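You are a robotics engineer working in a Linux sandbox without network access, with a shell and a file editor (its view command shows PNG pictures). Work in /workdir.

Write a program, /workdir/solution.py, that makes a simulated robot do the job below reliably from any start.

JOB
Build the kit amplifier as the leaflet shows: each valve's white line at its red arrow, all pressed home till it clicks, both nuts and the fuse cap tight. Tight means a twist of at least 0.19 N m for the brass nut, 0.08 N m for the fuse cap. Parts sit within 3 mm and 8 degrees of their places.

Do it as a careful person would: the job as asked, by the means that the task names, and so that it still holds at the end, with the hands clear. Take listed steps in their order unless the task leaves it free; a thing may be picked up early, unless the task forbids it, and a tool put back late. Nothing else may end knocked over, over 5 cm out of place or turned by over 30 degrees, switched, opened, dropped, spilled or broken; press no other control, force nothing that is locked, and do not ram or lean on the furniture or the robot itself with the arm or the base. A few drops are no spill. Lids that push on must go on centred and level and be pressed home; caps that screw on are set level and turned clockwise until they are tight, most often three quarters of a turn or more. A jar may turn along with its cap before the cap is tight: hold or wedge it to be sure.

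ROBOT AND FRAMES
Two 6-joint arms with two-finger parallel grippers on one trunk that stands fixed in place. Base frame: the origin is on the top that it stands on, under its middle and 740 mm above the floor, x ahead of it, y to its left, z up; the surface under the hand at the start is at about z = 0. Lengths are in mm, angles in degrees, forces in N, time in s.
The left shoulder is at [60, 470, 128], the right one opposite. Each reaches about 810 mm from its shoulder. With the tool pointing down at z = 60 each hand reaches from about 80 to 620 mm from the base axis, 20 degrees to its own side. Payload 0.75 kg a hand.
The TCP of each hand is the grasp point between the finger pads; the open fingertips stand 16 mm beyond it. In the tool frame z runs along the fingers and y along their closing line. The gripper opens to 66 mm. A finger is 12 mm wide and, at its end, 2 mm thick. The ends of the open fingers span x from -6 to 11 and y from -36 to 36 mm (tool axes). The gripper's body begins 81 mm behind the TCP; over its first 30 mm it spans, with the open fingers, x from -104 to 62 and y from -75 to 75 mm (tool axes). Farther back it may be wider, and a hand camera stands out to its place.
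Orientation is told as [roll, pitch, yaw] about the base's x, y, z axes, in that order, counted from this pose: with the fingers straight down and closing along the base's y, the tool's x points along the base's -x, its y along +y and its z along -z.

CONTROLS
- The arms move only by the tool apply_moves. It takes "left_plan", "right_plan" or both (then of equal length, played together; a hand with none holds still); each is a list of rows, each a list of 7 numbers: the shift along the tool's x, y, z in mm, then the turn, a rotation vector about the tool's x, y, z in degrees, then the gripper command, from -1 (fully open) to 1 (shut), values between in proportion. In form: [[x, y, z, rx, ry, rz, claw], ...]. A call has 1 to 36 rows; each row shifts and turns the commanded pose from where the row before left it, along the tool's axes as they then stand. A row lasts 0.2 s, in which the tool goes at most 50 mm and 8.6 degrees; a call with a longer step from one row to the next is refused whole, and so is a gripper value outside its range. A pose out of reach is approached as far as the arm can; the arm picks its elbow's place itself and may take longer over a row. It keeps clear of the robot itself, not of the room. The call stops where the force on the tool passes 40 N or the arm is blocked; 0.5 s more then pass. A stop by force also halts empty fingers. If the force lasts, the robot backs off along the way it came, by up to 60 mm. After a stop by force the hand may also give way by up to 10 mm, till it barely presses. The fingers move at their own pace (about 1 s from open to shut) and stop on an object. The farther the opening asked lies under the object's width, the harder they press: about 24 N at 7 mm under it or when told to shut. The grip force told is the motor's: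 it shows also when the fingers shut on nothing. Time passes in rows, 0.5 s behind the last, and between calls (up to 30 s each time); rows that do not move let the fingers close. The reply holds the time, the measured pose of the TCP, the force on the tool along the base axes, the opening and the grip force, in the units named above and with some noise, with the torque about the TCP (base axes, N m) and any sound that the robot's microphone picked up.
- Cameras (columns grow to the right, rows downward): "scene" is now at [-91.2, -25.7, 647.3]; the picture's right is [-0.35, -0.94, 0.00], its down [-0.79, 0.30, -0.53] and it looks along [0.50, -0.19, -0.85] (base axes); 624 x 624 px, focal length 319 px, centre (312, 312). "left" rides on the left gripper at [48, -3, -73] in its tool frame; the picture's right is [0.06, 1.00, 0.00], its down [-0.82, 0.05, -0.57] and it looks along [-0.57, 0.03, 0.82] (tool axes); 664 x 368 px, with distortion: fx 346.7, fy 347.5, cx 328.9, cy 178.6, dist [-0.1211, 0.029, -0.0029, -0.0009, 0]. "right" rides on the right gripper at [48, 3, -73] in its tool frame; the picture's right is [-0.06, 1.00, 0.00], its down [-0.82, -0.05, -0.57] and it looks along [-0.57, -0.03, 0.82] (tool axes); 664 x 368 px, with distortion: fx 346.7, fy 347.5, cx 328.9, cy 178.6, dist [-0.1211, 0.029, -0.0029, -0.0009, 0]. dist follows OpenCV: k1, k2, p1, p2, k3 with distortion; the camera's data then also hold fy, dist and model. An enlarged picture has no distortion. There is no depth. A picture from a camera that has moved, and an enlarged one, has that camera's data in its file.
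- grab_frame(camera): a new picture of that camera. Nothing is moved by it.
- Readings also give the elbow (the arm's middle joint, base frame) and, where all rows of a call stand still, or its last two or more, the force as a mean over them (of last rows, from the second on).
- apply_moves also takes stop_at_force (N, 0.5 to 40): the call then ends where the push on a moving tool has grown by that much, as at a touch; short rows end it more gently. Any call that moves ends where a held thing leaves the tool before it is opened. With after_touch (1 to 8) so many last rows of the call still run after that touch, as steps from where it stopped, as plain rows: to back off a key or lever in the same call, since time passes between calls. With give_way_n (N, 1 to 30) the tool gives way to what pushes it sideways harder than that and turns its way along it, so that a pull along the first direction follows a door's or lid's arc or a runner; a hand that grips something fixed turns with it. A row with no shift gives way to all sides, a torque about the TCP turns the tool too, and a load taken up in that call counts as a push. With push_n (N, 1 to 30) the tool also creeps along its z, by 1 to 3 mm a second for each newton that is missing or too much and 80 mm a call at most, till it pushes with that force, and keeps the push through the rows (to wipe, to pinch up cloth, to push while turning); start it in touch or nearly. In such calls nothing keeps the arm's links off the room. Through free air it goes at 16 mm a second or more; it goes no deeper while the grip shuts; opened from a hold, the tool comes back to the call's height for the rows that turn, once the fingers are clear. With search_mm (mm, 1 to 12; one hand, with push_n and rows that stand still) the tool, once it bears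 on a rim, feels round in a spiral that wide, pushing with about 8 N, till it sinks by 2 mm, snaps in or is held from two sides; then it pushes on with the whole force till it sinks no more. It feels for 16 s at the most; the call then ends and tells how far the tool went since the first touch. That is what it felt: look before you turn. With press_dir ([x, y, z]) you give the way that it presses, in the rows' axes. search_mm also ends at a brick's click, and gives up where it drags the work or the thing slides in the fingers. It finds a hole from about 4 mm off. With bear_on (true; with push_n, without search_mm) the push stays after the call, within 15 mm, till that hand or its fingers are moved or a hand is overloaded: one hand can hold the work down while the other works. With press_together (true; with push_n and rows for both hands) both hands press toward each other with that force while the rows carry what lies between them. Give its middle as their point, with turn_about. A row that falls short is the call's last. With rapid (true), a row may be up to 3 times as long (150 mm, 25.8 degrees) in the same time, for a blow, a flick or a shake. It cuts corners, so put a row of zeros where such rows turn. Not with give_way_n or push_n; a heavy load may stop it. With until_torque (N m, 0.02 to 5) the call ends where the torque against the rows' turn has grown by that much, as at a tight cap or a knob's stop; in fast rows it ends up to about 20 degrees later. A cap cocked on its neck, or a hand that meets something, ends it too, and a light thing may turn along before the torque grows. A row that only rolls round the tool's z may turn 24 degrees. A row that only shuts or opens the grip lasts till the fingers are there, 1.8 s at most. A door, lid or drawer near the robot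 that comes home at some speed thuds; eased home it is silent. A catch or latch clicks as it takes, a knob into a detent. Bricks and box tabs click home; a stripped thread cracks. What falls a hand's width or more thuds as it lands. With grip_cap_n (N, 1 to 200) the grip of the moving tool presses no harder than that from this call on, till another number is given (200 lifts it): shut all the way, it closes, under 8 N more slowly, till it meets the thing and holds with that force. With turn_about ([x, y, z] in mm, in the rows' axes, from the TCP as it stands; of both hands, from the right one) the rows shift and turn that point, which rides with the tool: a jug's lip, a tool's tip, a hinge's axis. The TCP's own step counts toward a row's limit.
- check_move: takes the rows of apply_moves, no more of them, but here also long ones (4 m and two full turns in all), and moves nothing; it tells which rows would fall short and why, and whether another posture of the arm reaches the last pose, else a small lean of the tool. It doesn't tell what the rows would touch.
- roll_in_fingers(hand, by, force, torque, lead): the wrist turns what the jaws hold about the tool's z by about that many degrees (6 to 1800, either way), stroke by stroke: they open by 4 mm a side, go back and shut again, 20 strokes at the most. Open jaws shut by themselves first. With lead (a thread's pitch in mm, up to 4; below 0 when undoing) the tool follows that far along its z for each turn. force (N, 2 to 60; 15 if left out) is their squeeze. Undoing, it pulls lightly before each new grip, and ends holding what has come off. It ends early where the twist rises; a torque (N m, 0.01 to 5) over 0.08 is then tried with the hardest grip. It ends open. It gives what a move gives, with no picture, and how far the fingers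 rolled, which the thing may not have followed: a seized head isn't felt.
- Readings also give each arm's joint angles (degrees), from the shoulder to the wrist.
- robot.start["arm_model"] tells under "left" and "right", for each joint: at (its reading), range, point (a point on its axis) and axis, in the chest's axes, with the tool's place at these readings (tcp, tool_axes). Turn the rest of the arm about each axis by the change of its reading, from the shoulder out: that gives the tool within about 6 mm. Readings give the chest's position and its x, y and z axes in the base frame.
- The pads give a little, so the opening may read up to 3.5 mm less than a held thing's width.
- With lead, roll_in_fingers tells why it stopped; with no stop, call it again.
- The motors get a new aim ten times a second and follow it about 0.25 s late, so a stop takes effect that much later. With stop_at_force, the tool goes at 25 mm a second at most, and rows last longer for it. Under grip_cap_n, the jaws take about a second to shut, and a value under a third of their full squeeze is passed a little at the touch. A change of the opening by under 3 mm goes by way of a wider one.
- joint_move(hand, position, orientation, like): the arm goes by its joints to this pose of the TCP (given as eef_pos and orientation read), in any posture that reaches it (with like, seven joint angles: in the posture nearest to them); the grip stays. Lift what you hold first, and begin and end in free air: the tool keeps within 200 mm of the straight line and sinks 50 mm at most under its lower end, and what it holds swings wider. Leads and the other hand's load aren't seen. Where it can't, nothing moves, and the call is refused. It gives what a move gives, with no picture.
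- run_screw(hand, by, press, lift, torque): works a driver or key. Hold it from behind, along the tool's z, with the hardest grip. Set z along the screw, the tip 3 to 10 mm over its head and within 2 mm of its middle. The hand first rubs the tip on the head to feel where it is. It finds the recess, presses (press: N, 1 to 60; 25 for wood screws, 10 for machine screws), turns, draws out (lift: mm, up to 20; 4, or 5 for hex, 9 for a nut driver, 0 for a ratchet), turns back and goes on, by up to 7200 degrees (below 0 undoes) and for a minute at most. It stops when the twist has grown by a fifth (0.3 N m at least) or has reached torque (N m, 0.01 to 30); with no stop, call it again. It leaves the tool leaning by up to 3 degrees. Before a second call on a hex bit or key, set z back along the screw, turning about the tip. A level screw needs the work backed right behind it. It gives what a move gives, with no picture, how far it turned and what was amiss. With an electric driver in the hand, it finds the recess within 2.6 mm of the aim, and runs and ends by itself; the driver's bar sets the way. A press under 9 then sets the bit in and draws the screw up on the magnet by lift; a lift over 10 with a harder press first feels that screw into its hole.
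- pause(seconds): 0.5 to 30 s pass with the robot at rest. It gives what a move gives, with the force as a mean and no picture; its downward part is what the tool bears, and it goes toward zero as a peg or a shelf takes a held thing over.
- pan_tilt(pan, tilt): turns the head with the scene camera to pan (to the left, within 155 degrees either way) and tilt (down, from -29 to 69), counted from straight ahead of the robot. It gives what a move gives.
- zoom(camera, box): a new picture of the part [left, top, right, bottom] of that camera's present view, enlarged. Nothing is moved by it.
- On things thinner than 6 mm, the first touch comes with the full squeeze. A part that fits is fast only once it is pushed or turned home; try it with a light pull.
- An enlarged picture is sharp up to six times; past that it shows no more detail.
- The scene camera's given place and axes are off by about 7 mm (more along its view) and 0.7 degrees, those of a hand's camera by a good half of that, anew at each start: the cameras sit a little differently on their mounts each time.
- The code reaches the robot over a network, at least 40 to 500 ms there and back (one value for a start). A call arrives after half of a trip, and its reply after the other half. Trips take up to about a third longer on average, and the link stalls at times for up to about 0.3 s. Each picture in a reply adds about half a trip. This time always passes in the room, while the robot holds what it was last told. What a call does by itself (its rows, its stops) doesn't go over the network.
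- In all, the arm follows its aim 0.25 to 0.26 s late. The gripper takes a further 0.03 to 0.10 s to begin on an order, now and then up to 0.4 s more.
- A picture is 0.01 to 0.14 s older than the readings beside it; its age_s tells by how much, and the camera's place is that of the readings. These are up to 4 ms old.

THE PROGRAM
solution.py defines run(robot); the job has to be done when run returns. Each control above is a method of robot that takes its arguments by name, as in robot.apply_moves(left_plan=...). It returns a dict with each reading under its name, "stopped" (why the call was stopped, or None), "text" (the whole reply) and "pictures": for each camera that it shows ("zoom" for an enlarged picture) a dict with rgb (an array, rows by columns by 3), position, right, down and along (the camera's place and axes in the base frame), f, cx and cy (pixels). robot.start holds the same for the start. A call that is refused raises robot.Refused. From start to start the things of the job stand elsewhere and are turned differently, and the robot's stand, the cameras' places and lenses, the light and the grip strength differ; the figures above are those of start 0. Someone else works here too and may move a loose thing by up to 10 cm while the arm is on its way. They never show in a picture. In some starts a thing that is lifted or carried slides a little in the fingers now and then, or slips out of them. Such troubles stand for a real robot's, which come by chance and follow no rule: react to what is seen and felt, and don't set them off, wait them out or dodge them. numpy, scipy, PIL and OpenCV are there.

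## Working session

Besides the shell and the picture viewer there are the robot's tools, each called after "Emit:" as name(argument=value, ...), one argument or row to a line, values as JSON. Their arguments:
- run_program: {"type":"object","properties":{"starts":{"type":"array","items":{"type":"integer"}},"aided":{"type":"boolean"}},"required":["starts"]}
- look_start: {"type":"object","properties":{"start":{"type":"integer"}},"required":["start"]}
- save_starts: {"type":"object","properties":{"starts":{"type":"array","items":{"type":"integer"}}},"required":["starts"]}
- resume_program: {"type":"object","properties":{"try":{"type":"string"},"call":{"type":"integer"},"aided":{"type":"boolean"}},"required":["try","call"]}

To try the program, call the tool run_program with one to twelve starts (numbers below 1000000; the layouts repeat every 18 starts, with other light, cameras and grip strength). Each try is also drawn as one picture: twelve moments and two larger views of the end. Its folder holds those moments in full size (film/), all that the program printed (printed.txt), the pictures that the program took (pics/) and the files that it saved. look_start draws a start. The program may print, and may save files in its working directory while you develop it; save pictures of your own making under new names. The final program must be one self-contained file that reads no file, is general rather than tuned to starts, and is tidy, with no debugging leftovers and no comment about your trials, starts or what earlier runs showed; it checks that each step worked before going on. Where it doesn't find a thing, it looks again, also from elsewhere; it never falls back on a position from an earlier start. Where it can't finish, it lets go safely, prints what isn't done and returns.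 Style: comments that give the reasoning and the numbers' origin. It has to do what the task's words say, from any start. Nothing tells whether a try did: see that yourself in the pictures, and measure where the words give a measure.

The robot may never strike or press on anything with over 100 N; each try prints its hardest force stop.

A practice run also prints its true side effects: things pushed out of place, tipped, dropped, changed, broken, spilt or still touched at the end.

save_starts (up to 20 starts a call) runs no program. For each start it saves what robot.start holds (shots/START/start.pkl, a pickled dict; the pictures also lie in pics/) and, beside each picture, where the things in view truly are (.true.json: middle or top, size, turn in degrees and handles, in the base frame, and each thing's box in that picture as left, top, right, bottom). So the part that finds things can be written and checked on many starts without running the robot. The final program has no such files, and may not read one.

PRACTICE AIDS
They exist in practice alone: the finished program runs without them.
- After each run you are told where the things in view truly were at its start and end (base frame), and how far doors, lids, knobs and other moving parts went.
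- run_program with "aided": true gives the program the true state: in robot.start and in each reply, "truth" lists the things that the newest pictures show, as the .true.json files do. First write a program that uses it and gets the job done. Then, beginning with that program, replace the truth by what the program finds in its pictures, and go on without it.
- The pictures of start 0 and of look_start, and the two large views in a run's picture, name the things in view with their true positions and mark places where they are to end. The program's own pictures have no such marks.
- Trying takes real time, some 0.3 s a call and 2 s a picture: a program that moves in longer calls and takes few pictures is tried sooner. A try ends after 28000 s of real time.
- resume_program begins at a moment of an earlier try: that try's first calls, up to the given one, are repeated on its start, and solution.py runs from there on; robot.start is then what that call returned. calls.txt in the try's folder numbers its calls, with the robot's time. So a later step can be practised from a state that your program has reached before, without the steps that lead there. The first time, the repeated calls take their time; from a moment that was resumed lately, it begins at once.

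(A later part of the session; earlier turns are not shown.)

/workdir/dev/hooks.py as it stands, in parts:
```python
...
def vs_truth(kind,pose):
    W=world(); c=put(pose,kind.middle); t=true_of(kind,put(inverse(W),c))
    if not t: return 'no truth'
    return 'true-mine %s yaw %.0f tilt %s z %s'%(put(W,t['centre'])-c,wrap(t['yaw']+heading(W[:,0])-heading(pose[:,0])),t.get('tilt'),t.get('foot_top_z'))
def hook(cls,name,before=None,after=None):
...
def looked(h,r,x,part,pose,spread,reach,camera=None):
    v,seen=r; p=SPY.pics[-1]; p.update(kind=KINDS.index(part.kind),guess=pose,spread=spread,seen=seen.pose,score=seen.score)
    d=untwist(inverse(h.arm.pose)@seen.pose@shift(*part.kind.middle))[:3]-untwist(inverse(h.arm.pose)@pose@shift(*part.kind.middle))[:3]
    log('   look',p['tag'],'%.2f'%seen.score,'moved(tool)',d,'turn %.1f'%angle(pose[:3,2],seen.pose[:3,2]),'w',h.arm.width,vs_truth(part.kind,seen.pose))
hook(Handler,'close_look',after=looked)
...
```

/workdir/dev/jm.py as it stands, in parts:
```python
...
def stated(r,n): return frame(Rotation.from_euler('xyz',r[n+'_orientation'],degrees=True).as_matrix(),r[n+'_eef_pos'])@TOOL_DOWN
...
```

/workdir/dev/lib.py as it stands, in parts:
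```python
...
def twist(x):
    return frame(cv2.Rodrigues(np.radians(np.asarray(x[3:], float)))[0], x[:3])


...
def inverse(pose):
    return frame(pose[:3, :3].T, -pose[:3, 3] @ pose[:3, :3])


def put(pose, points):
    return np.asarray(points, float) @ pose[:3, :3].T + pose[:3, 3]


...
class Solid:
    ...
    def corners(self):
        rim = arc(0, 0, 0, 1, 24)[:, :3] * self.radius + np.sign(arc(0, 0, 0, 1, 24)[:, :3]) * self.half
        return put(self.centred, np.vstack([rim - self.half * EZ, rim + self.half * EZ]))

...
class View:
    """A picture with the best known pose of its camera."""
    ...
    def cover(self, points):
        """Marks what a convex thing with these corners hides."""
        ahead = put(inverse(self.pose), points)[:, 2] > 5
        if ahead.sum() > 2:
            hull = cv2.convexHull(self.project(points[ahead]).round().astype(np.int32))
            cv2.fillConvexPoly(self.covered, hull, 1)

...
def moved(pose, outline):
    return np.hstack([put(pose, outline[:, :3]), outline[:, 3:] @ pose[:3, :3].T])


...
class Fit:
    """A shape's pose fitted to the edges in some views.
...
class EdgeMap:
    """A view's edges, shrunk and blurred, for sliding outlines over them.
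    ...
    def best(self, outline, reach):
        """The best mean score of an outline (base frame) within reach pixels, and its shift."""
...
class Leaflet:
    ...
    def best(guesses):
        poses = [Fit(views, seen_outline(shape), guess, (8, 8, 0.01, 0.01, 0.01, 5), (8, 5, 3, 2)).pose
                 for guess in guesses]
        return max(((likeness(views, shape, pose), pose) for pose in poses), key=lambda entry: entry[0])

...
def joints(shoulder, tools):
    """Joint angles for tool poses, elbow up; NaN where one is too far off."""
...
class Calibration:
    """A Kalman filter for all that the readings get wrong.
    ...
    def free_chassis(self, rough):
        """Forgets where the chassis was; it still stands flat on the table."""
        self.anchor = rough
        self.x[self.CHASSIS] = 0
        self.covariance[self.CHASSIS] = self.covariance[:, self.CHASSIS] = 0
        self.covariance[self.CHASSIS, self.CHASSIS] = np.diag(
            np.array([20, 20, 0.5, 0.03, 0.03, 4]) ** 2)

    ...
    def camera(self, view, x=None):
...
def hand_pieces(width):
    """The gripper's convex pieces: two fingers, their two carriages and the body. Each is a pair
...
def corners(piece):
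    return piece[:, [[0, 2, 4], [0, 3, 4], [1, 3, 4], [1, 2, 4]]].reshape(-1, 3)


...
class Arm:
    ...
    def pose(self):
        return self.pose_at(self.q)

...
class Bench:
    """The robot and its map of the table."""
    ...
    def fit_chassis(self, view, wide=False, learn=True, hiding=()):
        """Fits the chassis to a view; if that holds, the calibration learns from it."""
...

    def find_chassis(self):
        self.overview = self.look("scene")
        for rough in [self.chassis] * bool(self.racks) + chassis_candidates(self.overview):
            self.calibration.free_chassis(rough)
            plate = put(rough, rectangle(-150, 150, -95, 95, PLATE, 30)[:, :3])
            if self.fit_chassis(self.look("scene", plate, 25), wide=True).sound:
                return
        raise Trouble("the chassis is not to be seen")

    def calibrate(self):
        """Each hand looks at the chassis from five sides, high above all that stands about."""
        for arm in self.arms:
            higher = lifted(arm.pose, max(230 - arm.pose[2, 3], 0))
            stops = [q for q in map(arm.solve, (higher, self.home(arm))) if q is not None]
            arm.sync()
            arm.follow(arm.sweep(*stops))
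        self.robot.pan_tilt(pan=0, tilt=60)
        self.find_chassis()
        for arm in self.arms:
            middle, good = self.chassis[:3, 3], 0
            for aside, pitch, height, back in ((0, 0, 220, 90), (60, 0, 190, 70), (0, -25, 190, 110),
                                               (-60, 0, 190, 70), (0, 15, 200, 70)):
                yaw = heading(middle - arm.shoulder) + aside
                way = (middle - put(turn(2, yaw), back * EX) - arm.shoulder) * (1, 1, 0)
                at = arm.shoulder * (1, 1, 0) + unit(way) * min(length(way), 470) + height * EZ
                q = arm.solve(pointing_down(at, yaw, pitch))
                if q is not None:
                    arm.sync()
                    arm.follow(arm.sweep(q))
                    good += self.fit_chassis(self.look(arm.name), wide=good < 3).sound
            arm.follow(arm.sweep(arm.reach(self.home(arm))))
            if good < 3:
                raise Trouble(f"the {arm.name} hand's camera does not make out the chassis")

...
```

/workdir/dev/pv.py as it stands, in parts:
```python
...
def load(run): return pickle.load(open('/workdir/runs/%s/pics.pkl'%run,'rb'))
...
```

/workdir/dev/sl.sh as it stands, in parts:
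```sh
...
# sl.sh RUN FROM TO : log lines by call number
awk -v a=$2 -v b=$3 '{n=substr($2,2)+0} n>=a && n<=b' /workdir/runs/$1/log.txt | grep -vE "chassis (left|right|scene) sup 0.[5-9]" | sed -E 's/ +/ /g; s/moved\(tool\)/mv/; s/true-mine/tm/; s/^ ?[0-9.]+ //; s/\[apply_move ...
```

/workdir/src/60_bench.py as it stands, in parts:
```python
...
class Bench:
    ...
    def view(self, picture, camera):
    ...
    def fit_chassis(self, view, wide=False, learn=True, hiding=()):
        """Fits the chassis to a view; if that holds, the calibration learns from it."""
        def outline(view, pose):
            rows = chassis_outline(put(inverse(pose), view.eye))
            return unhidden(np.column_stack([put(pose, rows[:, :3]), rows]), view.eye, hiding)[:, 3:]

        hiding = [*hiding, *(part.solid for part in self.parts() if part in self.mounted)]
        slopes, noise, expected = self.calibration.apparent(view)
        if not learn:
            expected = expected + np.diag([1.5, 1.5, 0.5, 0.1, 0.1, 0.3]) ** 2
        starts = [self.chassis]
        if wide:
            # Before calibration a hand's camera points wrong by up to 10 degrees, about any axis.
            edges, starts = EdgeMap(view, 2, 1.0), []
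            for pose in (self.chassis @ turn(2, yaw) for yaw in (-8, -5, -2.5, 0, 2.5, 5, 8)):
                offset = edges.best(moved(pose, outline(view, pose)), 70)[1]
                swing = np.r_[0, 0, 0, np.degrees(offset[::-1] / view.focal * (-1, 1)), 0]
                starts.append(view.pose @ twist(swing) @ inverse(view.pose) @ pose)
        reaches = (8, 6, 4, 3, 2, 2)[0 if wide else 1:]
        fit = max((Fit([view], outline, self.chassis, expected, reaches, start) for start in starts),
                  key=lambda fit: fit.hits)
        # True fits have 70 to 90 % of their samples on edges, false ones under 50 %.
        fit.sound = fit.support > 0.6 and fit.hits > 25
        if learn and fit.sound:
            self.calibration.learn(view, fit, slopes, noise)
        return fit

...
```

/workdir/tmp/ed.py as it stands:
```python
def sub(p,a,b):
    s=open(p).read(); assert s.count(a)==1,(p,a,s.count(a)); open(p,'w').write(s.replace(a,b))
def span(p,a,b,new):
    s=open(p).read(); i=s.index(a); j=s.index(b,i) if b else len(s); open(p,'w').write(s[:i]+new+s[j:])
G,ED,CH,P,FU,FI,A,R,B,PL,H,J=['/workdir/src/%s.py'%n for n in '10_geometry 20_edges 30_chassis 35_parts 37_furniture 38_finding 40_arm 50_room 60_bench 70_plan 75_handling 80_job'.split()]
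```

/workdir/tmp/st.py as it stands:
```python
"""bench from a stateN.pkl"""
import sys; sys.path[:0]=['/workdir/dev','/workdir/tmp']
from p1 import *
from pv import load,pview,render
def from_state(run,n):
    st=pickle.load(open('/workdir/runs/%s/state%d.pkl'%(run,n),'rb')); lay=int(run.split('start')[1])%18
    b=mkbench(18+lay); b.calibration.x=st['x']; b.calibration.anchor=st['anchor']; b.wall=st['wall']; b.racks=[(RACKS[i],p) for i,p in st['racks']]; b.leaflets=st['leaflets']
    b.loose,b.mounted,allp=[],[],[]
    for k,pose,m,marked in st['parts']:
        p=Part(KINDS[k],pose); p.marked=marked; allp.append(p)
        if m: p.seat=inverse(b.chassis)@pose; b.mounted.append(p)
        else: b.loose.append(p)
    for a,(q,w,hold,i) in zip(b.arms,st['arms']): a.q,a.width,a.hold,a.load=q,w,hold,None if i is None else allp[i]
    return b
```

```bash
cd /workdir && cat tmp/p1.py | head -50; cat dev/pv.py; sed -n 130,232p src/20_edges.py
```

```text
import sys; sys.path[:0]=['dev','tmp']
from data import *
np.set_printoptions(precision=0)
F=pickle.load(open('tmp/furn.pkl','rb'))
class R: start=pickle.load(open('shots/0/start.pkl','rb'))
Arm.permits=lambda a,*p: True
def mkbench(n):
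    S,v,ov=views_of(n); b=Bench(R); b.calibration.free_chassis(S['chassis']); b.mosaic=v; b.overview=ov; b.racks=list(zip(RACKS,F[n]['R'])); b.leaflets=F[n]['L']
    b.loose=[Part(KINDS[k_],p,s) for k_,p,s in pickle.load(open('tmp/parts%d.pkl'%n,'rb'))]
    if n==29: [p for p in b.loose if p.kind is FUSE_CAP][0].pose=shift(135,-575)
    b.wall=min([table_end(ov)+4]+[p.centre[1]-75 for p in b.loose]); b.adopt=lambda *a: None; L=list(b.loose); b.map_parts(); b.loose=L
    for a in b.arms: a.q=a.solve(b.home(a)); a.width=66
    return b
def goto(b,a,T):
    pts=[BODY_POINTS,finger_points(a.width)]+([put(a.hold,a.load.kind.points)] if a.load else [])
    try: a.q=route(a,T,b.obstacles(a.load),np.vstack(pts),b.wall)[-1]
    except Trouble as e: a.q=a.solve(T) if a.solve(T) is not None else a.q; return '!'+str(e)
    return ''
tl=lambda T: round(angle(T[:3,2],-EZ))
if __name__=='__main__':
  rng=np.random.default_rng(0)
  for n in map(int,sys.argv[1:]):
    b=mkbench(n); t0=time.time(); out=[]; relays=0
    for kind,places in [(s.kind,s.places) for s in steps()]:
        while places:
            pl=Planner(b,kind); parts=[p for p in b.loose if p.kind is kind]
            part,place,way=pl.choose(parts,places); places.remove(place); txt=''; tot=way[0]
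            for hop in range(5):
                if np.isinf(way[0]): txt+=' STUCK'; break
                _,a,G,op,_=way; T=part.pose@G
                for o in b.arms:
                    if o is not a and length(o.pose[:3,3]-b.home(o)[:3,3])>60: txt+=goto(b,o,b.home(o))
                a.width=op; txt+=goto(b,a,backed(T,standoff(kind,G)))+' %s^%d/%d'%(a.name[0],tl(T),(op-girth(kind,G))/2)
                if kind in KEYED and not part.marked: y=turn(2,rng.uniform(0,360)); part.pose=part.pose@y; G=inverse(y)@G; part.marked=True
                a.load,a.hold,a.width=part,inverse(G),girth(kind,G); a.q=a.reach(lifted(T,25)); pl=Planner(b,kind); way=pl.best(part,place,[a])
                if np.isinf(way[0]): txt+=' STUCK2'; a.load=None; break
                spot=way[4]
                if spot is None:
                    c=pl.at_place(a,place,(SPINS@G)[None],part)[0][0]; k=0 if kind in KEYED else c.argmin(); T=b.chassis@place.seat@SPINS[k]@G
                    txt+=goto(b,a,lifted(T,place.rims[0]+10))+' in %d c%.1f'%(tl(T),c[k]); a.load=None; a.q=a.reach(backed(T,standoff(kind,G))); break
                T=spot@G; txt+=goto(b,a,lifted(T,15))+' v%d@%d,%d'%(tl(T),*spot[:2,3]); part.pose=spot; part.laid_out=not part.upright; a.load=None; a.q=a.reach(backed(T,standoff(kind,G))); relays+=1
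                way=Planner(b,kind).best(part,place,b.arms)
            b.loose.remove(part); part.seat=place.seat; b.mounted.append(part)
            if tot>7 or '!' in txt or 'STUCK' in txt or hop>1: out.append('%s %.0f:%s'%(kind.name,tot,txt))
    print(n,'%.0fs'%(time.time()-t0),'relays',relays,' | '.join(out),flush=True)
"""pv.py RUN n n n : montage of logged pictures with the fits drawn"""
import sys; sys.path[:0]=['/workdir/dev']
from data import *
def load(run): return pickle.load(open('/workdir/runs/%s/pics.pkl'%run,'rb'))
def pview(p):
    pic=dict(p['p']); pic['rgb']=cv2.imdecode(pic['png'],1); v=mkview(pic,p['cam'],p['pose'])
    for name,(pose,w) in p['tool'].items():
        if p['cam'] in('scene',name):
            for h in hand_pieces(w)[:None if p['cam']=='scene' else 4]: v.cover(put(pose,corners(h)))
    return v
def render(p,dots=True):
    v=pview(p); img=v.rgb.copy()
    if dots:
        cs,_=cv2.findContours(v.covered,cv2.RETR_LIST,cv2.CHAIN_APPROX_SIMPLE); cv2.drawContours(img,cs,-1,(0,120,255),1)
        if 'seen' in p:
            k=KINDS[p['kind']]
            for pose,col in((p['guess'],(255,0,255)),(p['seen'],(0,255,0))):
                px,_=in_picture(v,moved(pose,k.outline(put(inverse(pose),v.eye))))
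                for q in px[v.shows(px,0)]: cv2.circle(img,tuple(map(int,q.round())),1,col,-1)
        else: img=draw(v,moved(p['chassis'],chassis_outline(put(inverse(p['chassis']),v.eye))),img)
    cv2.putText(img,'%d %s'%(p['n'],p['tag']),(5,15),0,.5,(255,255,0),1); return img
if __name__=='__main__':
    P=load(sys.argv[1]); dots=not os.environ.get('RAW'); ims=[render([p for p in P if p['n']==int(n)][-1],dots) for n in sys.argv[2:]]
    mont(ims,'/workdir/tmp/v.png',min(len(ims),int(os.environ.get('COLS',2))),float(os.environ.get('SC',1)))
    row, best = np.arange(len(pixels)), merit.argmax(1)
    a, b, c = slope[row, best], slope[row, best + 1], slope[row, best + 2]
    offset = steps[best] + np.clip(0.25 * (a - c) / np.minimum(a - 2 * b + c, -1e-6), -0.5, 0.5)
    return offset, np.clip((b - 2) / 8, 0, 1) * (merit.max(1) > 0)


class Fit:
    """A shape's pose fitted to the edges in some views.

    outline(view, pose) gives the edges that the view should show, in the shape's own frame.
    spread is how far the pose may lie from the guess: six deviations along the shape's axes,
    or their covariance. reaches are the search widths in pixels, one for each round.
    """

    def __init__(self, views, outline, guess, spread, reaches=(5, 4, 3, 2, 2), start=None):
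        spread = np.asarray(spread, float)
        prior = np.diag(spread ** -2) if spread.ndim == 1 else np.linalg.inv(spread)
        self.pose = guess if start is None else start
        for reach in reaches:
            rows = np.vstack([self.measure(v, outline(v, self.pose), reach) for v in views])
            slopes, offsets, weights = rows[:, :6], rows[:, 6], rows[:, 7]
            drift, step = untwist(inverse(guess) @ self.pose), np.zeros(6)
            for _ in range(4):
                miss = offsets - slopes @ step
                robust = weights / (1 + (miss / (0.3 * reach)) ** 2) ** 2
                # Neighbouring samples share their errors: each counts as good to 1 pixel only.
                self.information = slopes.T @ (robust[:, None] * slopes)
                step = np.linalg.solve(self.information + prior,
                                       slopes.T @ (robust * offsets) - prior @ drift)
            self.pose = self.pose @ twist(step)
        self.covariance = np.linalg.inv(self.information + prior)
        self.count = len(rows)
        self.hits = (weights * (abs(miss) < 0.9)).sum()
        self.support = self.hits / max(self.count, 1)

    def measure(self, view, outline, reach):
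        placed = moved(self.pose, outline)
        pixels, normals = in_picture(view, placed)
        keep = view.shows(pixels)
        if not keep.any():
            return np.zeros((0, 8))
        offsets, weights = nearest_edges(view, pixels[keep], normals[keep], reach)
        slopes = np.stack([((view.project(placed[keep, :3] + 0.1 * axis) - pixels[keep])
                            * normals[keep]).sum(1) / 0.1 for axis in self.pose[:3, :3].T], 1)
        turning = np.radians(np.cross(outline[keep, :3], slopes))
        return np.column_stack([slopes, turning, offsets, weights])


def doubled(normals):
    x, y = normals.T
    return np.stack([x * x - y * y, 2 * x * y], 1).astype(np.float32)


class EdgeMap:
    """A view's edges, shrunk and blurred, for sliding outlines over them.

    An outline scores +1 on clear edges of its own direction and -1 on edges across it, so that
    a tangle of other edges gives no more than plain ground does.
    """

    MARGIN = 120

    def __init__(self, view, shrink, blur=0.6):
        self.view, self.shrink = view, shrink
        field = cv2.GaussianBlur(view.field * (view.covered == 0)[..., None], (0, 0), blur * shrink)
        scaling = np.array([[1 / shrink, 0, self.MARGIN], [0, 1 / shrink, self.MARGIN]])
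        field = cv2.warpAffine(field, scaling, (view.size / shrink).astype(int) + 2 * self.MARGIN)
        # Wood grain has a direction all over, which must not pass for an edge.
        field -= cv2.GaussianBlur(field, (0, 0), 4)
        self.field = np.ascontiguousarray(field.transpose(2, 0, 1))

    def busy(self, point, half):
        """Whether there are clear edges of all directions round a point: more than lines give."""
        scale = self.view.scale(point) / self.shrink
        x, y = self.view.project(point) / self.shrink + self.MARGIN
        x0, x1, y0, y1 = np.maximum([x, x, y, y] + half * scale * np.array([-1, 1, -1, 1]), 0).astype(int)
        slanted = self.field[1, y0:y1, x0:x1]
        return min((slanted > 0.3).sum(), (slanted < -0.3).sum()) > 3 * scale

    def best(self, outline, reach):
        """The best mean score of an outline (base frame) within reach pixels, and its shift."""
        pixels, normals = in_picture(self.view, outline)
        n = min(int(reach / self.shrink) + 1, self.MARGIN // 2)
        side, count = 2 * n + 1, len(pixels)
        windows = np.lib.stride_tricks.sliding_window_view(self.field, (side, side), (1, 2))
        x, y = np.clip(np.round(pixels / self.shrink).astype(int) + self.MARGIN - n,
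                       0, np.array(windows.shape[2:0:-1]) - 1).T
        scores = doubled(normals).ravel() @ windows[[0, 1], y[:, None], x[:, None]].reshape(-1, side ** 2)
        row, column = divmod(scores.argmax(), side)
        return scores.max() / max(count, 1), np.array([column - n, row - n]) * self.shrink


def agreement(view, outline):
    """The score of each sample of an outline (base frame) that the view shows, with a play of
    0.6 mm to either side for what the shapes leave out."""
    pixels, normals = in_picture(view, outline)
    keep = view.shows(pixels)
    if not keep.any():
        return np.zeros(0)
    play = max(0.6 * view.scale(outline[:, :3].mean(0)), 0.7)
    lines = pixels[keep, None] + np.array([-play, 0, play])[:, None] * normals[keep, None]
    scores = (view.sample(lines, view.field) * doubled(normals[keep])[:, None]).sum(2)
    return (scores.max(1) + scores.mean(1)) / 2
```

```bash
cd /workdir && cat > tmp/cal1.py <<'E'
"""replay first hand views of the calibration, with extra random joint offsets, and count sound wide fits"""
from st import *
np.set_printoptions(precision=1)
def replay(run,extra,arm):
    P=[p for p in load(run) if p['tag'] in('calibrate','find_chassis')][:12]
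    b=Bench(R); out=[]
    for p in P:
        if p['tag']=='find_chassis' and out: break
        pic=dict(p['p']); pic['rgb']=cv2.imdecode(pic['png'],1)
        if p['cam']=='scene':
            if pic['f']<400: continue
            b.calibration.free_chassis(p['chassis']); v=View(pic,'scene'); v.pose=b.calibration.camera(v); b.fit_chassis(v,True); continue
        if p['cam']!=arm: continue
        a=b.calibration.arms[arm]; b.calibration.x[Calibration.ARM[arm]][:6]=extra
        v=View(pic,arm); v.joints=joints(a.shoulder,v.stated@inverse(a.mount))
        for piece in hand_pieces(66)[:4]: pass
        v.pose=b.calibration.camera(v); T=v.pose@inverse(a.mount)
        for piece in hand_pieces(66)[:4]: v.cover(put(T,corners(piece)))
        f=b.fit_chassis(v,True,learn=False) if 0 else (lambda L:(setattr(b.calibration,'learn',lambda *a:None),b.fit_chassis(v,True))[1])(0)
        out.append(f.support)
    return np.array(out)
if __name__=='__main__':
    rng=np.random.default_rng(1); t=time.time(); tot=[]
    for run in ['024_start97','024_start115','024_start90','024_start100','024_start117','024_start123']:
        for arm in('left','right'):
            r=[replay(run,e,arm) for e in [np.zeros(6),rng.normal(0,1.,6)]]; tot+=r
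            print(run,arm,*[np.array2string(x,precision=2) for x in r],flush=True)
    print((np.concatenate(tot)>.6).mean(),time.time()-t)
E
python3 tmp/cal1.py
```

```text
024_start97 left [0.87 0.83 0.89 0.84 0.84] [0.88 0.79 0.89 0.35 0.8 ]
024_start97 right [0.83 0.85 0.35 0.47 0.83] [0.36 0.84 0.39 0.35 0.3 ]
024_start115 left [0.87 0.84 0.9  0.86 0.84] [0.87 0.83 0.9  0.34 0.85]
024_start115 right [0.9  0.89 0.93 0.86 0.87] [0.9  0.88 0.93 0.85 0.87]
024_start90 left [0.86 0.82 0.81 0.76 0.85] [0.5  0.23 0.81 0.5  0.5 ]
024_start90 right [0.89 0.88 0.87 0.86 0.86] [0.89 0.42 0.87 0.44 0.86]
024_start100 left [0.89 0.87 0.89 0.85 0.89] [0.88 0.29 0.89 0.85 0.55]
024_start100 right [0.87 0.84 0.91 0.8  0.86] [0.87 0.28 0.91 0.65 0.33]
024_start117 left [0.87 0.85 0.9  0.88 0.9 ] [0.87 0.41 0.91 0.89 0.44]
024_start117 right [0.85 0.84 0.87 0.85 0.86] [0.86 0.84 0.88 0.84 0.86]
024_start123 left [0.87 0.81 0.87 0.84 0.83] [0.88 0.45 0.87 0.84 0.83]
024_start123 right [0.91 0.88 0.92 0.44 0.85] [0.9  0.88 0.92 0.3  0.45]
0.8 58.43018984794617
```

```bash
cd /workdir && cat > tmp/e1.py <<'E'
from ed import *
span(B,"            # Before calibration a hand's camera points wrong","        fit = max((Fit([view], outline",'''            # Before calibration a hand's camera is off by up to 10 degrees and 30 mm. So poses are
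            # drawn from what is expected, and each is swung about the camera to where it fits best.
            edges, drawn = EdgeMap(view, 2, 1.0), []
            rows = outline(view, self.chassis)[::2]
            for x in [np.zeros(6), *self.chance.multivariate_normal(np.zeros(6), 1.5 * expected, 150)]:
                pose = self.chassis @ twist(x)
                for reach in (110, 4):
                    score, offset = edges.best(moved(pose, rows), reach)
                    swing = np.r_[0, 0, 0, np.degrees(offset[::-1] / view.focal * (-1, 1)), 0]
                    pose = view.pose @ twist(swing) @ inverse(view.pose) @ pose
                drawn.append((score, pose))
            starts += [pose for _, pose in sorted(drawn, key=lambda entry: -entry[0])[:7]]
        reaches = (8, 6, 5, 4, 3, 2, 2)[0 if wide else 1:]
''')
E
cp src/60_bench.py tmp/60_keep.py; cd tmp && python3 e1.py && cd .. && python3 build.py && python3 tmp/cal1.py
```

```text
024_start97 left [0.87 0.83 0.89 0.85 0.84] [0.87 0.83 0.89 0.84 0.85]
024_start97 right [0.84 0.85 0.92 0.81 0.85] [0.84 0.85 0.92 0.81 0.85]
024_start115 left [0.87 0.85 0.9  0.88 0.85] [0.87 0.83 0.91 0.88 0.85]
024_start115 right [0.9  0.89 0.93 0.85 0.87] [0.9  0.89 0.93 0.84 0.87]
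024_start90 left [0.86 0.83 0.81 0.75 0.86] [0.86 0.84 0.81 0.76 0.85]
024_start90 right [0.89 0.89 0.87 0.86 0.86] [0.89 0.89 0.88 0.86 0.86]
024_start100 left [0.89 0.87 0.89 0.86 0.89] [0.89 0.87 0.89 0.86 0.89]
024_start100 right [0.87 0.85 0.91 0.8  0.86] [0.87 0.84 0.91 0.8  0.86]
024_start117 left [0.88 0.89 0.9  0.88 0.9 ] [0.88 0.89 0.91 0.89 0.9 ]
024_start117 right [0.86 0.85 0.87 0.85 0.86] [0.86 0.85 0.87 0.85 0.86]
024_start123 left [0.87 0.8  0.87 0.84 0.83] [0.88 0.81 0.88 0.84 0.83]
024_start123 right [0.91 0.88 0.92 0.84 0.85] [0.91 0.89 0.92 0.84 0.85]
1.0 309.4383735656738
```

```bash
cd /workdir && python3 dev/pv.py 024_start115 41 42 55 69 && python3 - <<'E'
import pickle
L=pickle.load(open('/workdir/runs/024_start115/calls.pkl','rb'))
for l in L[36:42]: print(l['n'],l['name'],l['by'][:4],l['r'].get('t'),len(l['kw'].get('right_plan',[])))
E
```

```text
37 zoom ['zoom', 'survey', '_', 'build'] None 0
38 zoom ['zoom', 'survey', '_', 'build'] None 0
39 zoom ['zoom', 'survey', '_', 'build'] None 0
40 apply_moves ['send', 'play', 'follow', 'travel'] 94.8 24
41 zoom ['zoom', 'look', '_', 'close_look'] None 0
42 grab_frame ['look', '_', 'glance', 'locate'] None 0
```

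View /workdir/tmp/v.png

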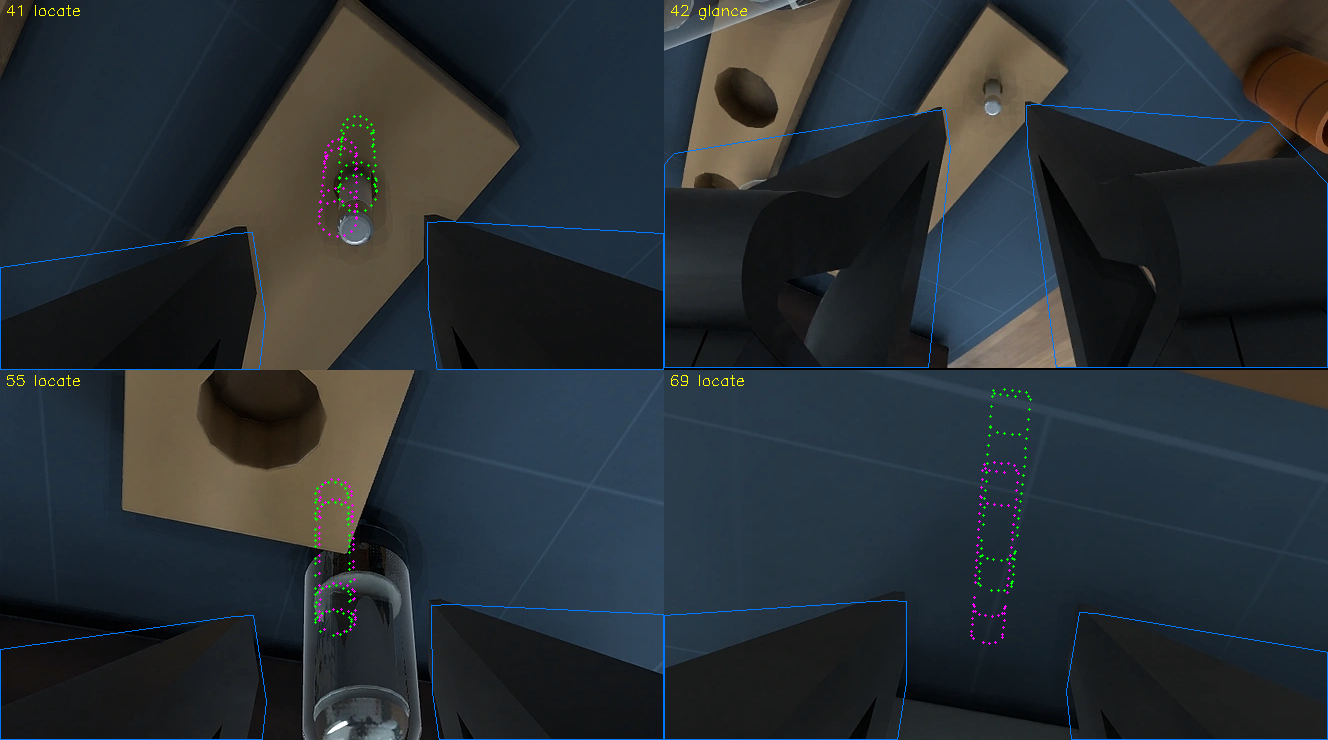

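```bash
cd /workdir && for s in 114 117 121; do echo == $s; grep -A200 DROPPED runs/024_start$s/log.txt | grep -vE "RECOVER|SURVEY|chassis (scene|left|right) sup 0.[6-9]" | sed -E 's/ +/ /g; s/^ ?[0-9.]+ //; s/true-mine/tm/; s/moved\(tool\)/mv/; s/racks 3 leaflets [0-9] //; s/\[.(deliver|locate|confirm|feel_hold|mount).*//' | cut -c1-135 | head -62; done
```

```text
== 114
#50 DROPPED at [ 465. -545. 0.]
#50 TROUBLE dropped on purpose ['dropping', 'deliver', 'advance', 'build', 'run']
#61 missing [] fallen ['fuse', 'small valve'] min score 0.49
#61 PICK fuse right at [ 466.2 -547.6 3.2] lean 89 tilt 90 open 24.0 score 0.77
#63 look locate 0.66 mv [ 3. -0.6 0.5] turn 0.1 w 24.4 tm [0.9 1. 0.3] yaw -90 tilt 90 z [0.0, 7.0]
#67 nudge 2.0 F [-2.0, 0.0, -0.3] [-0.1, -0.12, -0.07] w 24.4 
#70 look check_hold 0.46 mv [-8.6 1.8 -0.1] turn 0.1 w 5.3 tm [ 6.8 -3.8 -0.7] yaw -96 tilt 90 z [26.0, 33.0]
#71 hold [-6.8 2. -0.1 0. 6. 0. ] tm [ 5.1 -1.4 -0.5] yaw -88 tilt 90 z [26.0, 33.0]
#71 TROUBLE no way is found to take it to its place 
#73 press 4 F [0.59, -0.75, 2.77] [0.01, 0.25, 0.06] w 5.3 unsynced
#74 press 4 F [-1.33, -1.02, 6.65] [0.02, 0.05, 0.01] w 5.3 unsynced
#88 missing [] fallen ['small valve', 'fuse'] min score 0.49
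#88 PICK fuse right at [ 470.8 -547.1 3.4] lean 89 tilt 90 open 24.0 score 0.78
#90 look locate 0.67 mv [ 3.6 -0.7 0.7] turn 0.3 w 23.9 tm [0.9 0.9 0.2] yaw -82 tilt 90 z [0.0, 7.0]
#94 nudge 2.0 F [-3.1, 0.7, -0.7] [-0.03, -0.1, -0.01] w 23.9 
#97 look check_hold 0.45 mv [-8.6 1.7 -0.1] turn 0.1 w 5.3 tm [ 7.1 -3.8 -0.4] yaw 129 tilt 90 z [25.0, 33.0]
#97 hold [ -0. 1.5 0.2 -0. -12. -0. ] tm [ 2.6 0.9 -0.9] yaw -96 tilt 90 z [25.0, 33.0]
#97 TROUBLE no way is found to take it to its place 
#99 press 4 F [0.48, -0.45, 2.58] [0.03, 0.18, -0.03] w 5.3 unsynced
#100 press 4 F [-1.44, -0.22, 6.47] [-0.02, -0.04, -0.03] w 5.3 unsynced
#114 missing [] fallen ['small valve', 'fuse'] min score 0.49
#114 PICK fuse right at [ 474.7 -549.6 3.3] lean 89 tilt 90 open 24.0 score 0.77
#116 look locate 0.64 mv [-1.5 1.4 1.1] turn 0.8 w 24.2 tm [ 1.7 -0.7 0.8] yaw 22 tilt 90 z [0.0, 7.0]
#121 nudge 2.0 F [2.2, -0.6, 0.2] [0.04, 0.09, 0.02] w 24.2 
#124 look check_hold 0.37 mv [-0.6 -0.1 0.2] turn 0.2 w 4.5 tm [ 1.4 -0.6 0.3] yaw -154 tilt 90 z [25.0, 32.0]
#125 hold [-0.7 -0.1 0.2 -0. 0.2 0. ] tm [ 1.4 -0.6 1.3] yaw -154 tilt 90 z [25.0, 32.0]
#125 TROUBLE no way is found to take it to its place 
#127 press 4 F [0.65, -0.46, 2.88] [0.05, 0.2, -0.06] w 4.5 unsynced
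#128 press 4 F [-1.27, -0.59, 6.42] [-0.01, 0.01, 0.0] w 4.5 unsynced
#142 missing [] fallen ['small valve', 'fuse'] min score 0.49
#142 PICK fuse right at [ 479.5 -550.5 3.3] lean 89 tilt 90 open 24.0 score 0.80
#144 look locate 0.67 mv [ 3.4 -0.4 0.6] turn 0.4 w 24.6 tm [1.4 1.3 0.3] yaw 101 tilt 90 z [0.0, 7.0]
#149 nudge 2.0 F [-4.2, 1.3, 0.1] [0.02, -0.13, 0.05] w 24.8 
#152 look check_hold 0.48 mv [-7.7 1.8 -0.1] turn 0.0 w 4.9 tm [ 6.9 -3.4 -0.3] yaw -21 tilt 89 z [25.0, 32.0]
#152 hold [ 0.1 1.5 0.2 -0. -12. -0. ] tm [ 2.9 0.6 -0.7] yaw 112 tilt 89 z [25.0, 32.0]
#152 TROUBLE no way is found to take it to its place 
#154 press 4 F [0.71, -0.87, 2.96] [0.07, 0.17, 0.06] w 4.9 unsynced
#155 press 4 F [-1.71, -0.93, 6.38] [0.0, 0.01, 0.03] w 4.9 unsynced
#169 missing [] fallen ['small valve', 'fuse'] min score 0.49
#169 PICK fuse right at [ 485.5 -549.8 3.2] lean 89 tilt 75 open 24.0 score 0.79
#171 look locate 0.72 mv [ 3.5 -0.4 -0.1] turn 0.4 w 23.9 tm [1.4 1.5 0.5] yaw -92 tilt 90 z [-1.0, 8.0]
#176 nudge 2.0 F [-0.4, 1.0, 0.8] [-0.05, -0.08, -0.05] w 23.9 
#179 look check_hold 0.27 mv [-10.5 2.5 2.6] turn 0.0 w 5.0 tm [ 9.1 -4.4 -0.2] yaw -80 tilt 89 z [23.0, 32.0]
#180 TROUBLE no way is found to take it to its place 
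#182 [check_move] right hand would fall short: row 9, 10, 11 (row 9: the arm would meet the robot's body; short by 12.0 mm and 0.0 degr
#182 permits False r 242 z 21 lean 31
#183 [check_move] right hand would fall short: row 9, 10, 11 (row 9: the arm would meet the robot's body; short by 17.0 mm and 0.0 degr
#183 permits False r 243 z 20 lean 36
#184 press 4 F [0.9, -0.71, 2.65] [-0.06, 0.23, -0.01] w 5.0 unsynced
#185 press 4 F [0.25, -1.3, 6.67] [-0.06, 0.07, -0.05] w 5.0 unsynced
#199 missing [] fallen ['small valve', 'fuse'] min score 0.49
#199 PICK fuse right at [ 489.3 -551.2 3.3] lean 89 tilt 90 open 24.0 score 0.77
#201 look locate 0.62 mv [-1.4 1.3 0.9] turn 0.6 w 23.9 tm [ 1.2 -1.1 0.6] yaw -96 tilt 90 z [-1.0, 8.0]
#206 nudge 2.0 F [-1.5, 0.9, 0.1] [0.04, 0.07, 0.03] w 23.9 
#209 look check_hold 0.52 mv [-0.7 0.2 0.2] turn 0.4 w 5.3 tm [ 1.1 -0.3 0.3] yaw -17 tilt 90 z [25.0, 34.0]
#209 hold [-0.8 0.2 0.2 -0.2 0.4 -0. ] tm [ 1.1 -0.3 0.3] yaw -17 tilt 90 z [25.0, 34.0]
#209 TROUBLE no way is found to take it to its place 
#211 press 4 F [0.76, -0.66, 2.97] [0.07, 0.24, -0.05] w 5.3 unsynced
#212 press 4 F [-0.34, -0.74, 6.41] [0.03, 0.06, -0.05] w 5.3 unsynced
#226 missing [] fallen ['small valve', 'fuse'] min score 0.49
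#226 PICK fuse right at [ 493.9 -551.1 3.3] lean 89 tilt 90 open 24.0 score 0.79
#228 look locate 0.61 mv [-1.7 1.6 0.7] turn 0.6 w 24.4 tm [ 1.2 -0.4 0.4] yaw -79 tilt 90 z [-1.0, 7.0]
== 117
#48 DROPPED at [ 285. -545. 0.]
#48 TROUBLE dropped on purpose ['dropping', 'deliver', 'advance', 'build', 'run']
#59 missing [] fallen [] min score 0.45
#59 PICK fuse right at [ 274.9 -529.4 16. ] lean 0 tilt 0 open 24.0 score 0.53
#61 look locate -0.25 mv [ 0.3 -0.7 0. ] turn 0.0 w 24.1 tm [ 7. -10.6 -13. ] yaw 31 tilt 90 z [0.0, 7.0]
#62 TROUBLE the fuse is not where it was seen 
#73 missing [] fallen ['fuse'] min score 0.45
#73 PICK fuse right at [ 279.5 -538.7 3.9] lean 93 tilt 45 open 24.0 score 0.72
#74 [apply_moves] right hand out of reach, approached as far as the arm can: row 18 (row 18: the arm would meet the robot's body; short
#75 look locate 0.64 mv [ 0.4 -2.3 -0.1] turn 0.7 w 24.1 tm [ 5. -1. -0.7] yaw 91 tilt 90 z [0.0, 7.0]
#77 [check_move] right hand would fall short: row 1, 2, 3, 4, 5, 6, 7 (row 1: the arm would meet the robot's body; short by 7.0 mm and 
#77 permits False r 215 z 18 lean 48
#77 PICK fuse right at [ 277.4 -539.5 3.7] lean 93 tilt 90 open 24.0 score 0.72
#79 look locate 0.68 mv [ 0.1 -2.4 0.3] turn 0.2 w 24.1 tm [ 2.9 -2.2 -0.4] yaw 91 tilt 90 z [0.0, 7.0]
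#84 nudge 2.0 F [2.3, 1.3, -0.1] [-0.08, -0.11, -0.07] w 24.2 
#87 look check_hold 0.36 mv [-0.3 -0.8 -0.1] turn 0.1 w 5.0 tm [ 2.3 -2.4 -0.4] yaw 96 tilt 91 z [26.0, 33.0]
#88 hold [-1. 0. 0.1 -0. 6. 0. ] tm [ 2.7 -1.4 -0.2] yaw 88 tilt 91 z [26.0, 33.0]
#88 TROUBLE no way is found to take it to its place 
#90 [check_move] right hand would fall short: row 9, 10, 11 (row 9: the arm would meet the robot's body; short by 12.0 mm and 0.0 degre
#90 permits False r 242 z 20 lean 36
#91 press 4 F [0.46, -0.21, 2.19] [0.05, 0.12, 0.05] w 5.0 unsynced
#92 press 4 F [0.08, 0.21, 5.84] [0.11, 0.19, 0.1] w 5.0 unsynced
#106 missing [] fallen ['fuse'] min score 0.45
#106 PICK fuse right at [ 285.7 -541.2 5.7] lean 100 tilt 90 open 16.0 score 0.71
#108 look locate 0.50 mv [0.1 0.8 0.3] turn 1.3 w 16.4 tm [ 1.4 0.2 -2.7] yaw -90 tilt 90 z [-1.0, 7.0]
#109 PICK fuse right at [ 283.4 -539.5 3.2] lean 89 tilt 45 open 24.0 score 0.71
#111 look locate 0.66 mv [-0.9 -2.3 1.1] turn 0.6 w 24.4 tm [ 4.3 0.3 -0.1] yaw -109 tilt 90 z [-1.0, 7.0]
#117 nudge 2.0 F [-3.2, -0.6, 2.9] [0.14, -0.1, 0.14] w 24.3 
#120 look check_hold 0.44 mv [-0.1 0. -0. ] turn 0.0 w 4.6 tm [4.1 0.1 1. ] yaw 164 tilt 90 z [27.0, 35.0]
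#121 hold [-0.1 0. 0. 0. 0. 0. ] tm [4.1 0.1 1. ] yaw 164 tilt 90 z [27.0, 35.0]
#121 MOUNT fuse [115. -68.]
#123 look check_hold 0.29 mv [-0.2 6.4 -0.3] turn 0.1 w 4.8 tm [7.1 0.3 0.2] yaw -22 tilt 1 z [79.0, 111.0]
#125 chassis right sup 0.38 hits 8 [ 0.4 0.1 -0.2 0. 0. 0. ] UNSOUND (False,) False
#128 dip(3) -2.2 miss [-0. -0.] [ 0.6 0. 11.8 -0.1 -0.7 0. ] F [-1.1, -2.5, 0.2] [-0.08, 0.04, -0.07] w 4.8 
#129 nudge 2.3 [ 1.2 -0.4 7.8 -0.4 -1.3 0. ] F [-1.8, -0.5, 0.4] [0.02, 0.01, -0.02] w 4.8 
#130 lower -2 [ 0.6 -0. 4.4 0.2 -0.2 -0. ] F [-2.5, -4.3, 7.2] [0.01, 0.03, 0.03] w 4.8 
#131 press 6 [ 0.6 -0. 4.4 0.2 -0.2 -0. ] F [-2.18, -3.71, 7.72] [0.01, 0.03, 0.04] w 4.8 unsynced
#132 [apply_moves] the right tool went since the first touch: [0.0, 1.6, -0.6]
#132 press 8 {'search_mm': 5} [-1.6 -0. 3.5 0.4 1.7 -0.2] F [-2.0, -1.58, 10.39] [-0.04, 0.15, -0.21] w 4.8 unsynced
#132 inserted False [] tool lean 43
#133 lower 24 F [0.3, 0.4, -0.4] [0.13, 0.12, 0.05] w 4.2 unsynced
#135 look check_hold 0.08 mv [4.5 4.3 4.7] turn 0.0 w 4.2 tm [ 5.2 6.6 -0.3] yaw -21 tilt 1 z [78.0, 111.0]
#137 chassis right sup 0.53 hits 8 [-0.2 -0.4 -0.1 -0. 0. -0. ] UNSOUND (False,) False
#142 dip(5) -3.4 miss [0. 0.5] [ 0.5 -0.5 10.6 -0.3 -1. -0.2] F [-0.6, -3.1, -0.3] [0.07, -0.04, 0.1] w 4.2 
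#143 lower -2 [ 0.6 -0.3 4.5 0.3 -0.3 -0. ] F [0.8, 2.1, 8.8] [-0.23, 0.14, 0.01] w 4.2 
#144 press 6 [ 0.6 -0.3 4.5 0.3 -0.3 -0. ] F [0.57, 2.35, 8.19] [-0.26, 0.13, -0.06] w 4.2 unsynced
#145 [apply_moves] the right tool went since the first touch: [0.6, -0.8, 0.3]
#145 press 8 {'search_mm': 5} [0.9 0.5 4.4 0.3 1.4 0.5] F [-3.46, 1.22, 10.15] [0.07, 0.15, 0.07] w 4.2 unsynced
#145 inserted False [] tool lean 44
#146 lower 24 F [0.9, 4.7, -1.0] [-0.14, -0.01, 0.02] w 4.9 unsynced
#148 look check_hold 0.22 mv [-2.5 7. -2.6] turn 0.1 w 4.9 tm [ 7.6 -3.4 0.2] yaw -22 tilt 1 z [77.0, 109.0]
#150 chassis right sup 0.30 hits 5 [-0.2 -0.2 -0.1 -0. 0. 0.1] UNSOUND (False,) False
#153 dip(3) -4.6 miss [0.3 0.5] [ 0.5 0.3 9.4 -0.1 -0.8 0. ] F [0.9, 3.1, -1.0] [-0.14, -0.06, -0.1] w 4.8 
#154 lower -2 [ 0.9 0. 4.3 0.3 -0.3 0.2] F [-0.2, 0.6, 8.8] [-0.15, -0.07, -0.04] w 4.8 
#155 press 6 [ 0.8 0. 4.3 0.3 -0.3 0.2] F [-0.86, -1.88, 8.12] [-0.17, -0.04, -0.02] w 4.8 unsynced
#156 [apply_moves] the right tool went since the first touch: [-0.3, 1.8, -0.8]
#156 press 8 {'search_mm': 5} [-2. 0.2 3.1 0.2 2. 1. ] F [-2.72, -2.63, 10.35] [-0.09, 0.22, -0.19] w 4.9 unsynced
#156 inserted False [] tool lean 43
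#157 lower 24 F [-0.5, -1.4, -1.6] [0.14, -0.04, 0.09] w 4.8 unsynced
#158 TROUBLE the fuse does not go home 
#160 [check_move] right hand would fall short: row 9, 10, 11 (row 9: the arm would meet the robot's body; short by 8.0 mm and 0.0 degre
#160 permits False r 226 z 21 lean 31
== 121
#49 DROPPED at [ 285. -515. 0.]
#49 TROUBLE dropped on purpose ['dropping', 'deliver', 'advance', 'build', 'run']
#60 missing [] fallen [] min score 0.60
#60 PICK fuse left at [413.9 100.1 16. ] lean 0 tilt 25 open 24.0 score 0.67
#62 look locate -0.35 mv [-1. -4.8 0.5] turn 0.0 w 23.8 no truth
#63 TROUBLE the fuse is not where it was seen 
#74 missing [] fallen ['fuse'] min score 0.60
#74 PICK fuse right at [ 292.6 -514.8 2.9] lean 90 tilt 60 open 24.0 score 0.71
#76 look locate 0.66 mv [-0.9 -2.5 0.3] turn 0.2 w 23.9 tm [-1.8 1.7 0.3] yaw -102 tilt 90 z [-1.0, 7.0]
#81 nudge 2.0 F [-1.7, 0.5, -0.6] [-0.02, -0.04, -0.03] w 23.9 
#84 look check_hold 0.21 mv [-0.1 -0.8 0.2] turn 0.0 w 4.8 tm [-0.8 1.3 0.5] yaw -103 tilt 90 z [24.0, 32.0]
#85 MOUNT fuse [115. -68.]
#87 look check_hold 0.16 mv [ 0.4 -1.4 -0.7] turn 0.2 w 4.8 tm [1.4 1.5 0.7] yaw 161 tilt 1 z [79.0, 111.0]
#88 hold [ 3.3 -1.5 2.8 -0.1 12. 0. ] tm [2.6 0.7 7.8] yaw 161 tilt 1 z [79.0, 111.0]
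#92 dip(3) -3.4 miss [-0.2 0.1] [ 0.4 -1.1 10.6 -0.8 -0.5 0.2] F [-0.8, -0.6, -0.8] [0.08, 0.08, 0.08] w 4.8 
#93 lower -2 [ 0.2 0. 5.7 0.5 -0.7 0.1] F [-1.4, -1.4, 7.2] [-0.08, -0.05, 0.01] w 4.8 
#94 press 6 [ 0. 0.1 5.8 0.5 -0.6 0.1] F [-1.46, -2.7, 8.24] [-0.19, -0.07, 0.04] w 4.8 unsynced
#95 [apply_moves] the right tool went since the first touch: [17.9, -11.4, -7.9] | stopped in row 2 (right hand): the held thing left t
#95 press 8 {'search_mm': 5} [20.9 -1.9 -2.5 0.3 0.3 -0.9] F [-3.81, 0.55, 10.01] [0.13, 0.02, 0.08] w 0.1 unsynced
#95 inserted False [] tool lean 72
#96 lower 24 F [-0.5, 2.4, -2.0] [0.06, 0.1, -0.02] w 0.1 unsynced
#100 chassis right sup 0.51 hits 4 [ 0.8 -0.5 -0.3 -0. -0.1 -0.1] UNSOUND () 
#101 look confirm 0.22 mv [-4.2 -3.4 12.4] turn 0.7 w 23.8 tm [ 56.5 -8.8 -17. ] yaw 157 tilt 90 z [49.0, 57.0]
#101 TROUBLE the fuse is not at its place 
#112 missing [] fallen ['fuse'] min score 0.60
#112 TROUBLE no way is found to take it to its place 
#122 missing [] fallen ['fuse'] min score 0.60
#122 TROUBLE no way is found to take it to its place 
#132 missing [] fallen ['fuse'] min score 0.60
#132 PICK fuse right at [ 438.3 -158.8 5.6] lean 80 tilt 75 open 12.0 score 0.66
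#134 look locate -0.36 mv [ 0. -13.8 4.8] turn 0.0 w 11.7 no truth
#136 TROUBLE the fuse is not where it was seen 
#147 missing [] fallen [] min score 0.60
#147 PICK fuse left at [373.5 92.2 66. ] lean 0 tilt 25 open 24.0 score 0.62
#149 look locate 0.39 mv [-12. -6.6 5.5] turn 0.0 w 23.8 no truth
#149 PICK fuse right at [358.8 91.4 66. ] lean 0 tilt 25 open 24.0 score 0.62
#152 look locate 0.46 mv [10.2 3.1 -4.7] turn 0.0 w 23.7 no truth
#152 PICK fuse right at [350.4 83.2 66. ] lean 0 tilt 25 open 24.0 score 0.62
#154 look locate 0.44 mv [-0.5 -1.1 0.3] turn 0.0 w 23.7 no truth
#159 TROUBLE the fingers do not hold the fuse 
#172 missing [] fallen ['fuse'] min score 0.53
#172 PICK fuse right at [ 537. -282. 3.5] lean 89 tilt 90 open 24.0 score 0.53
#174 look locate -0.23 mv [-11.1 -15.1 0. ] turn 0.4 w 24.1 no truth
#176 TROUBLE the fuse is not where it was seen 
```

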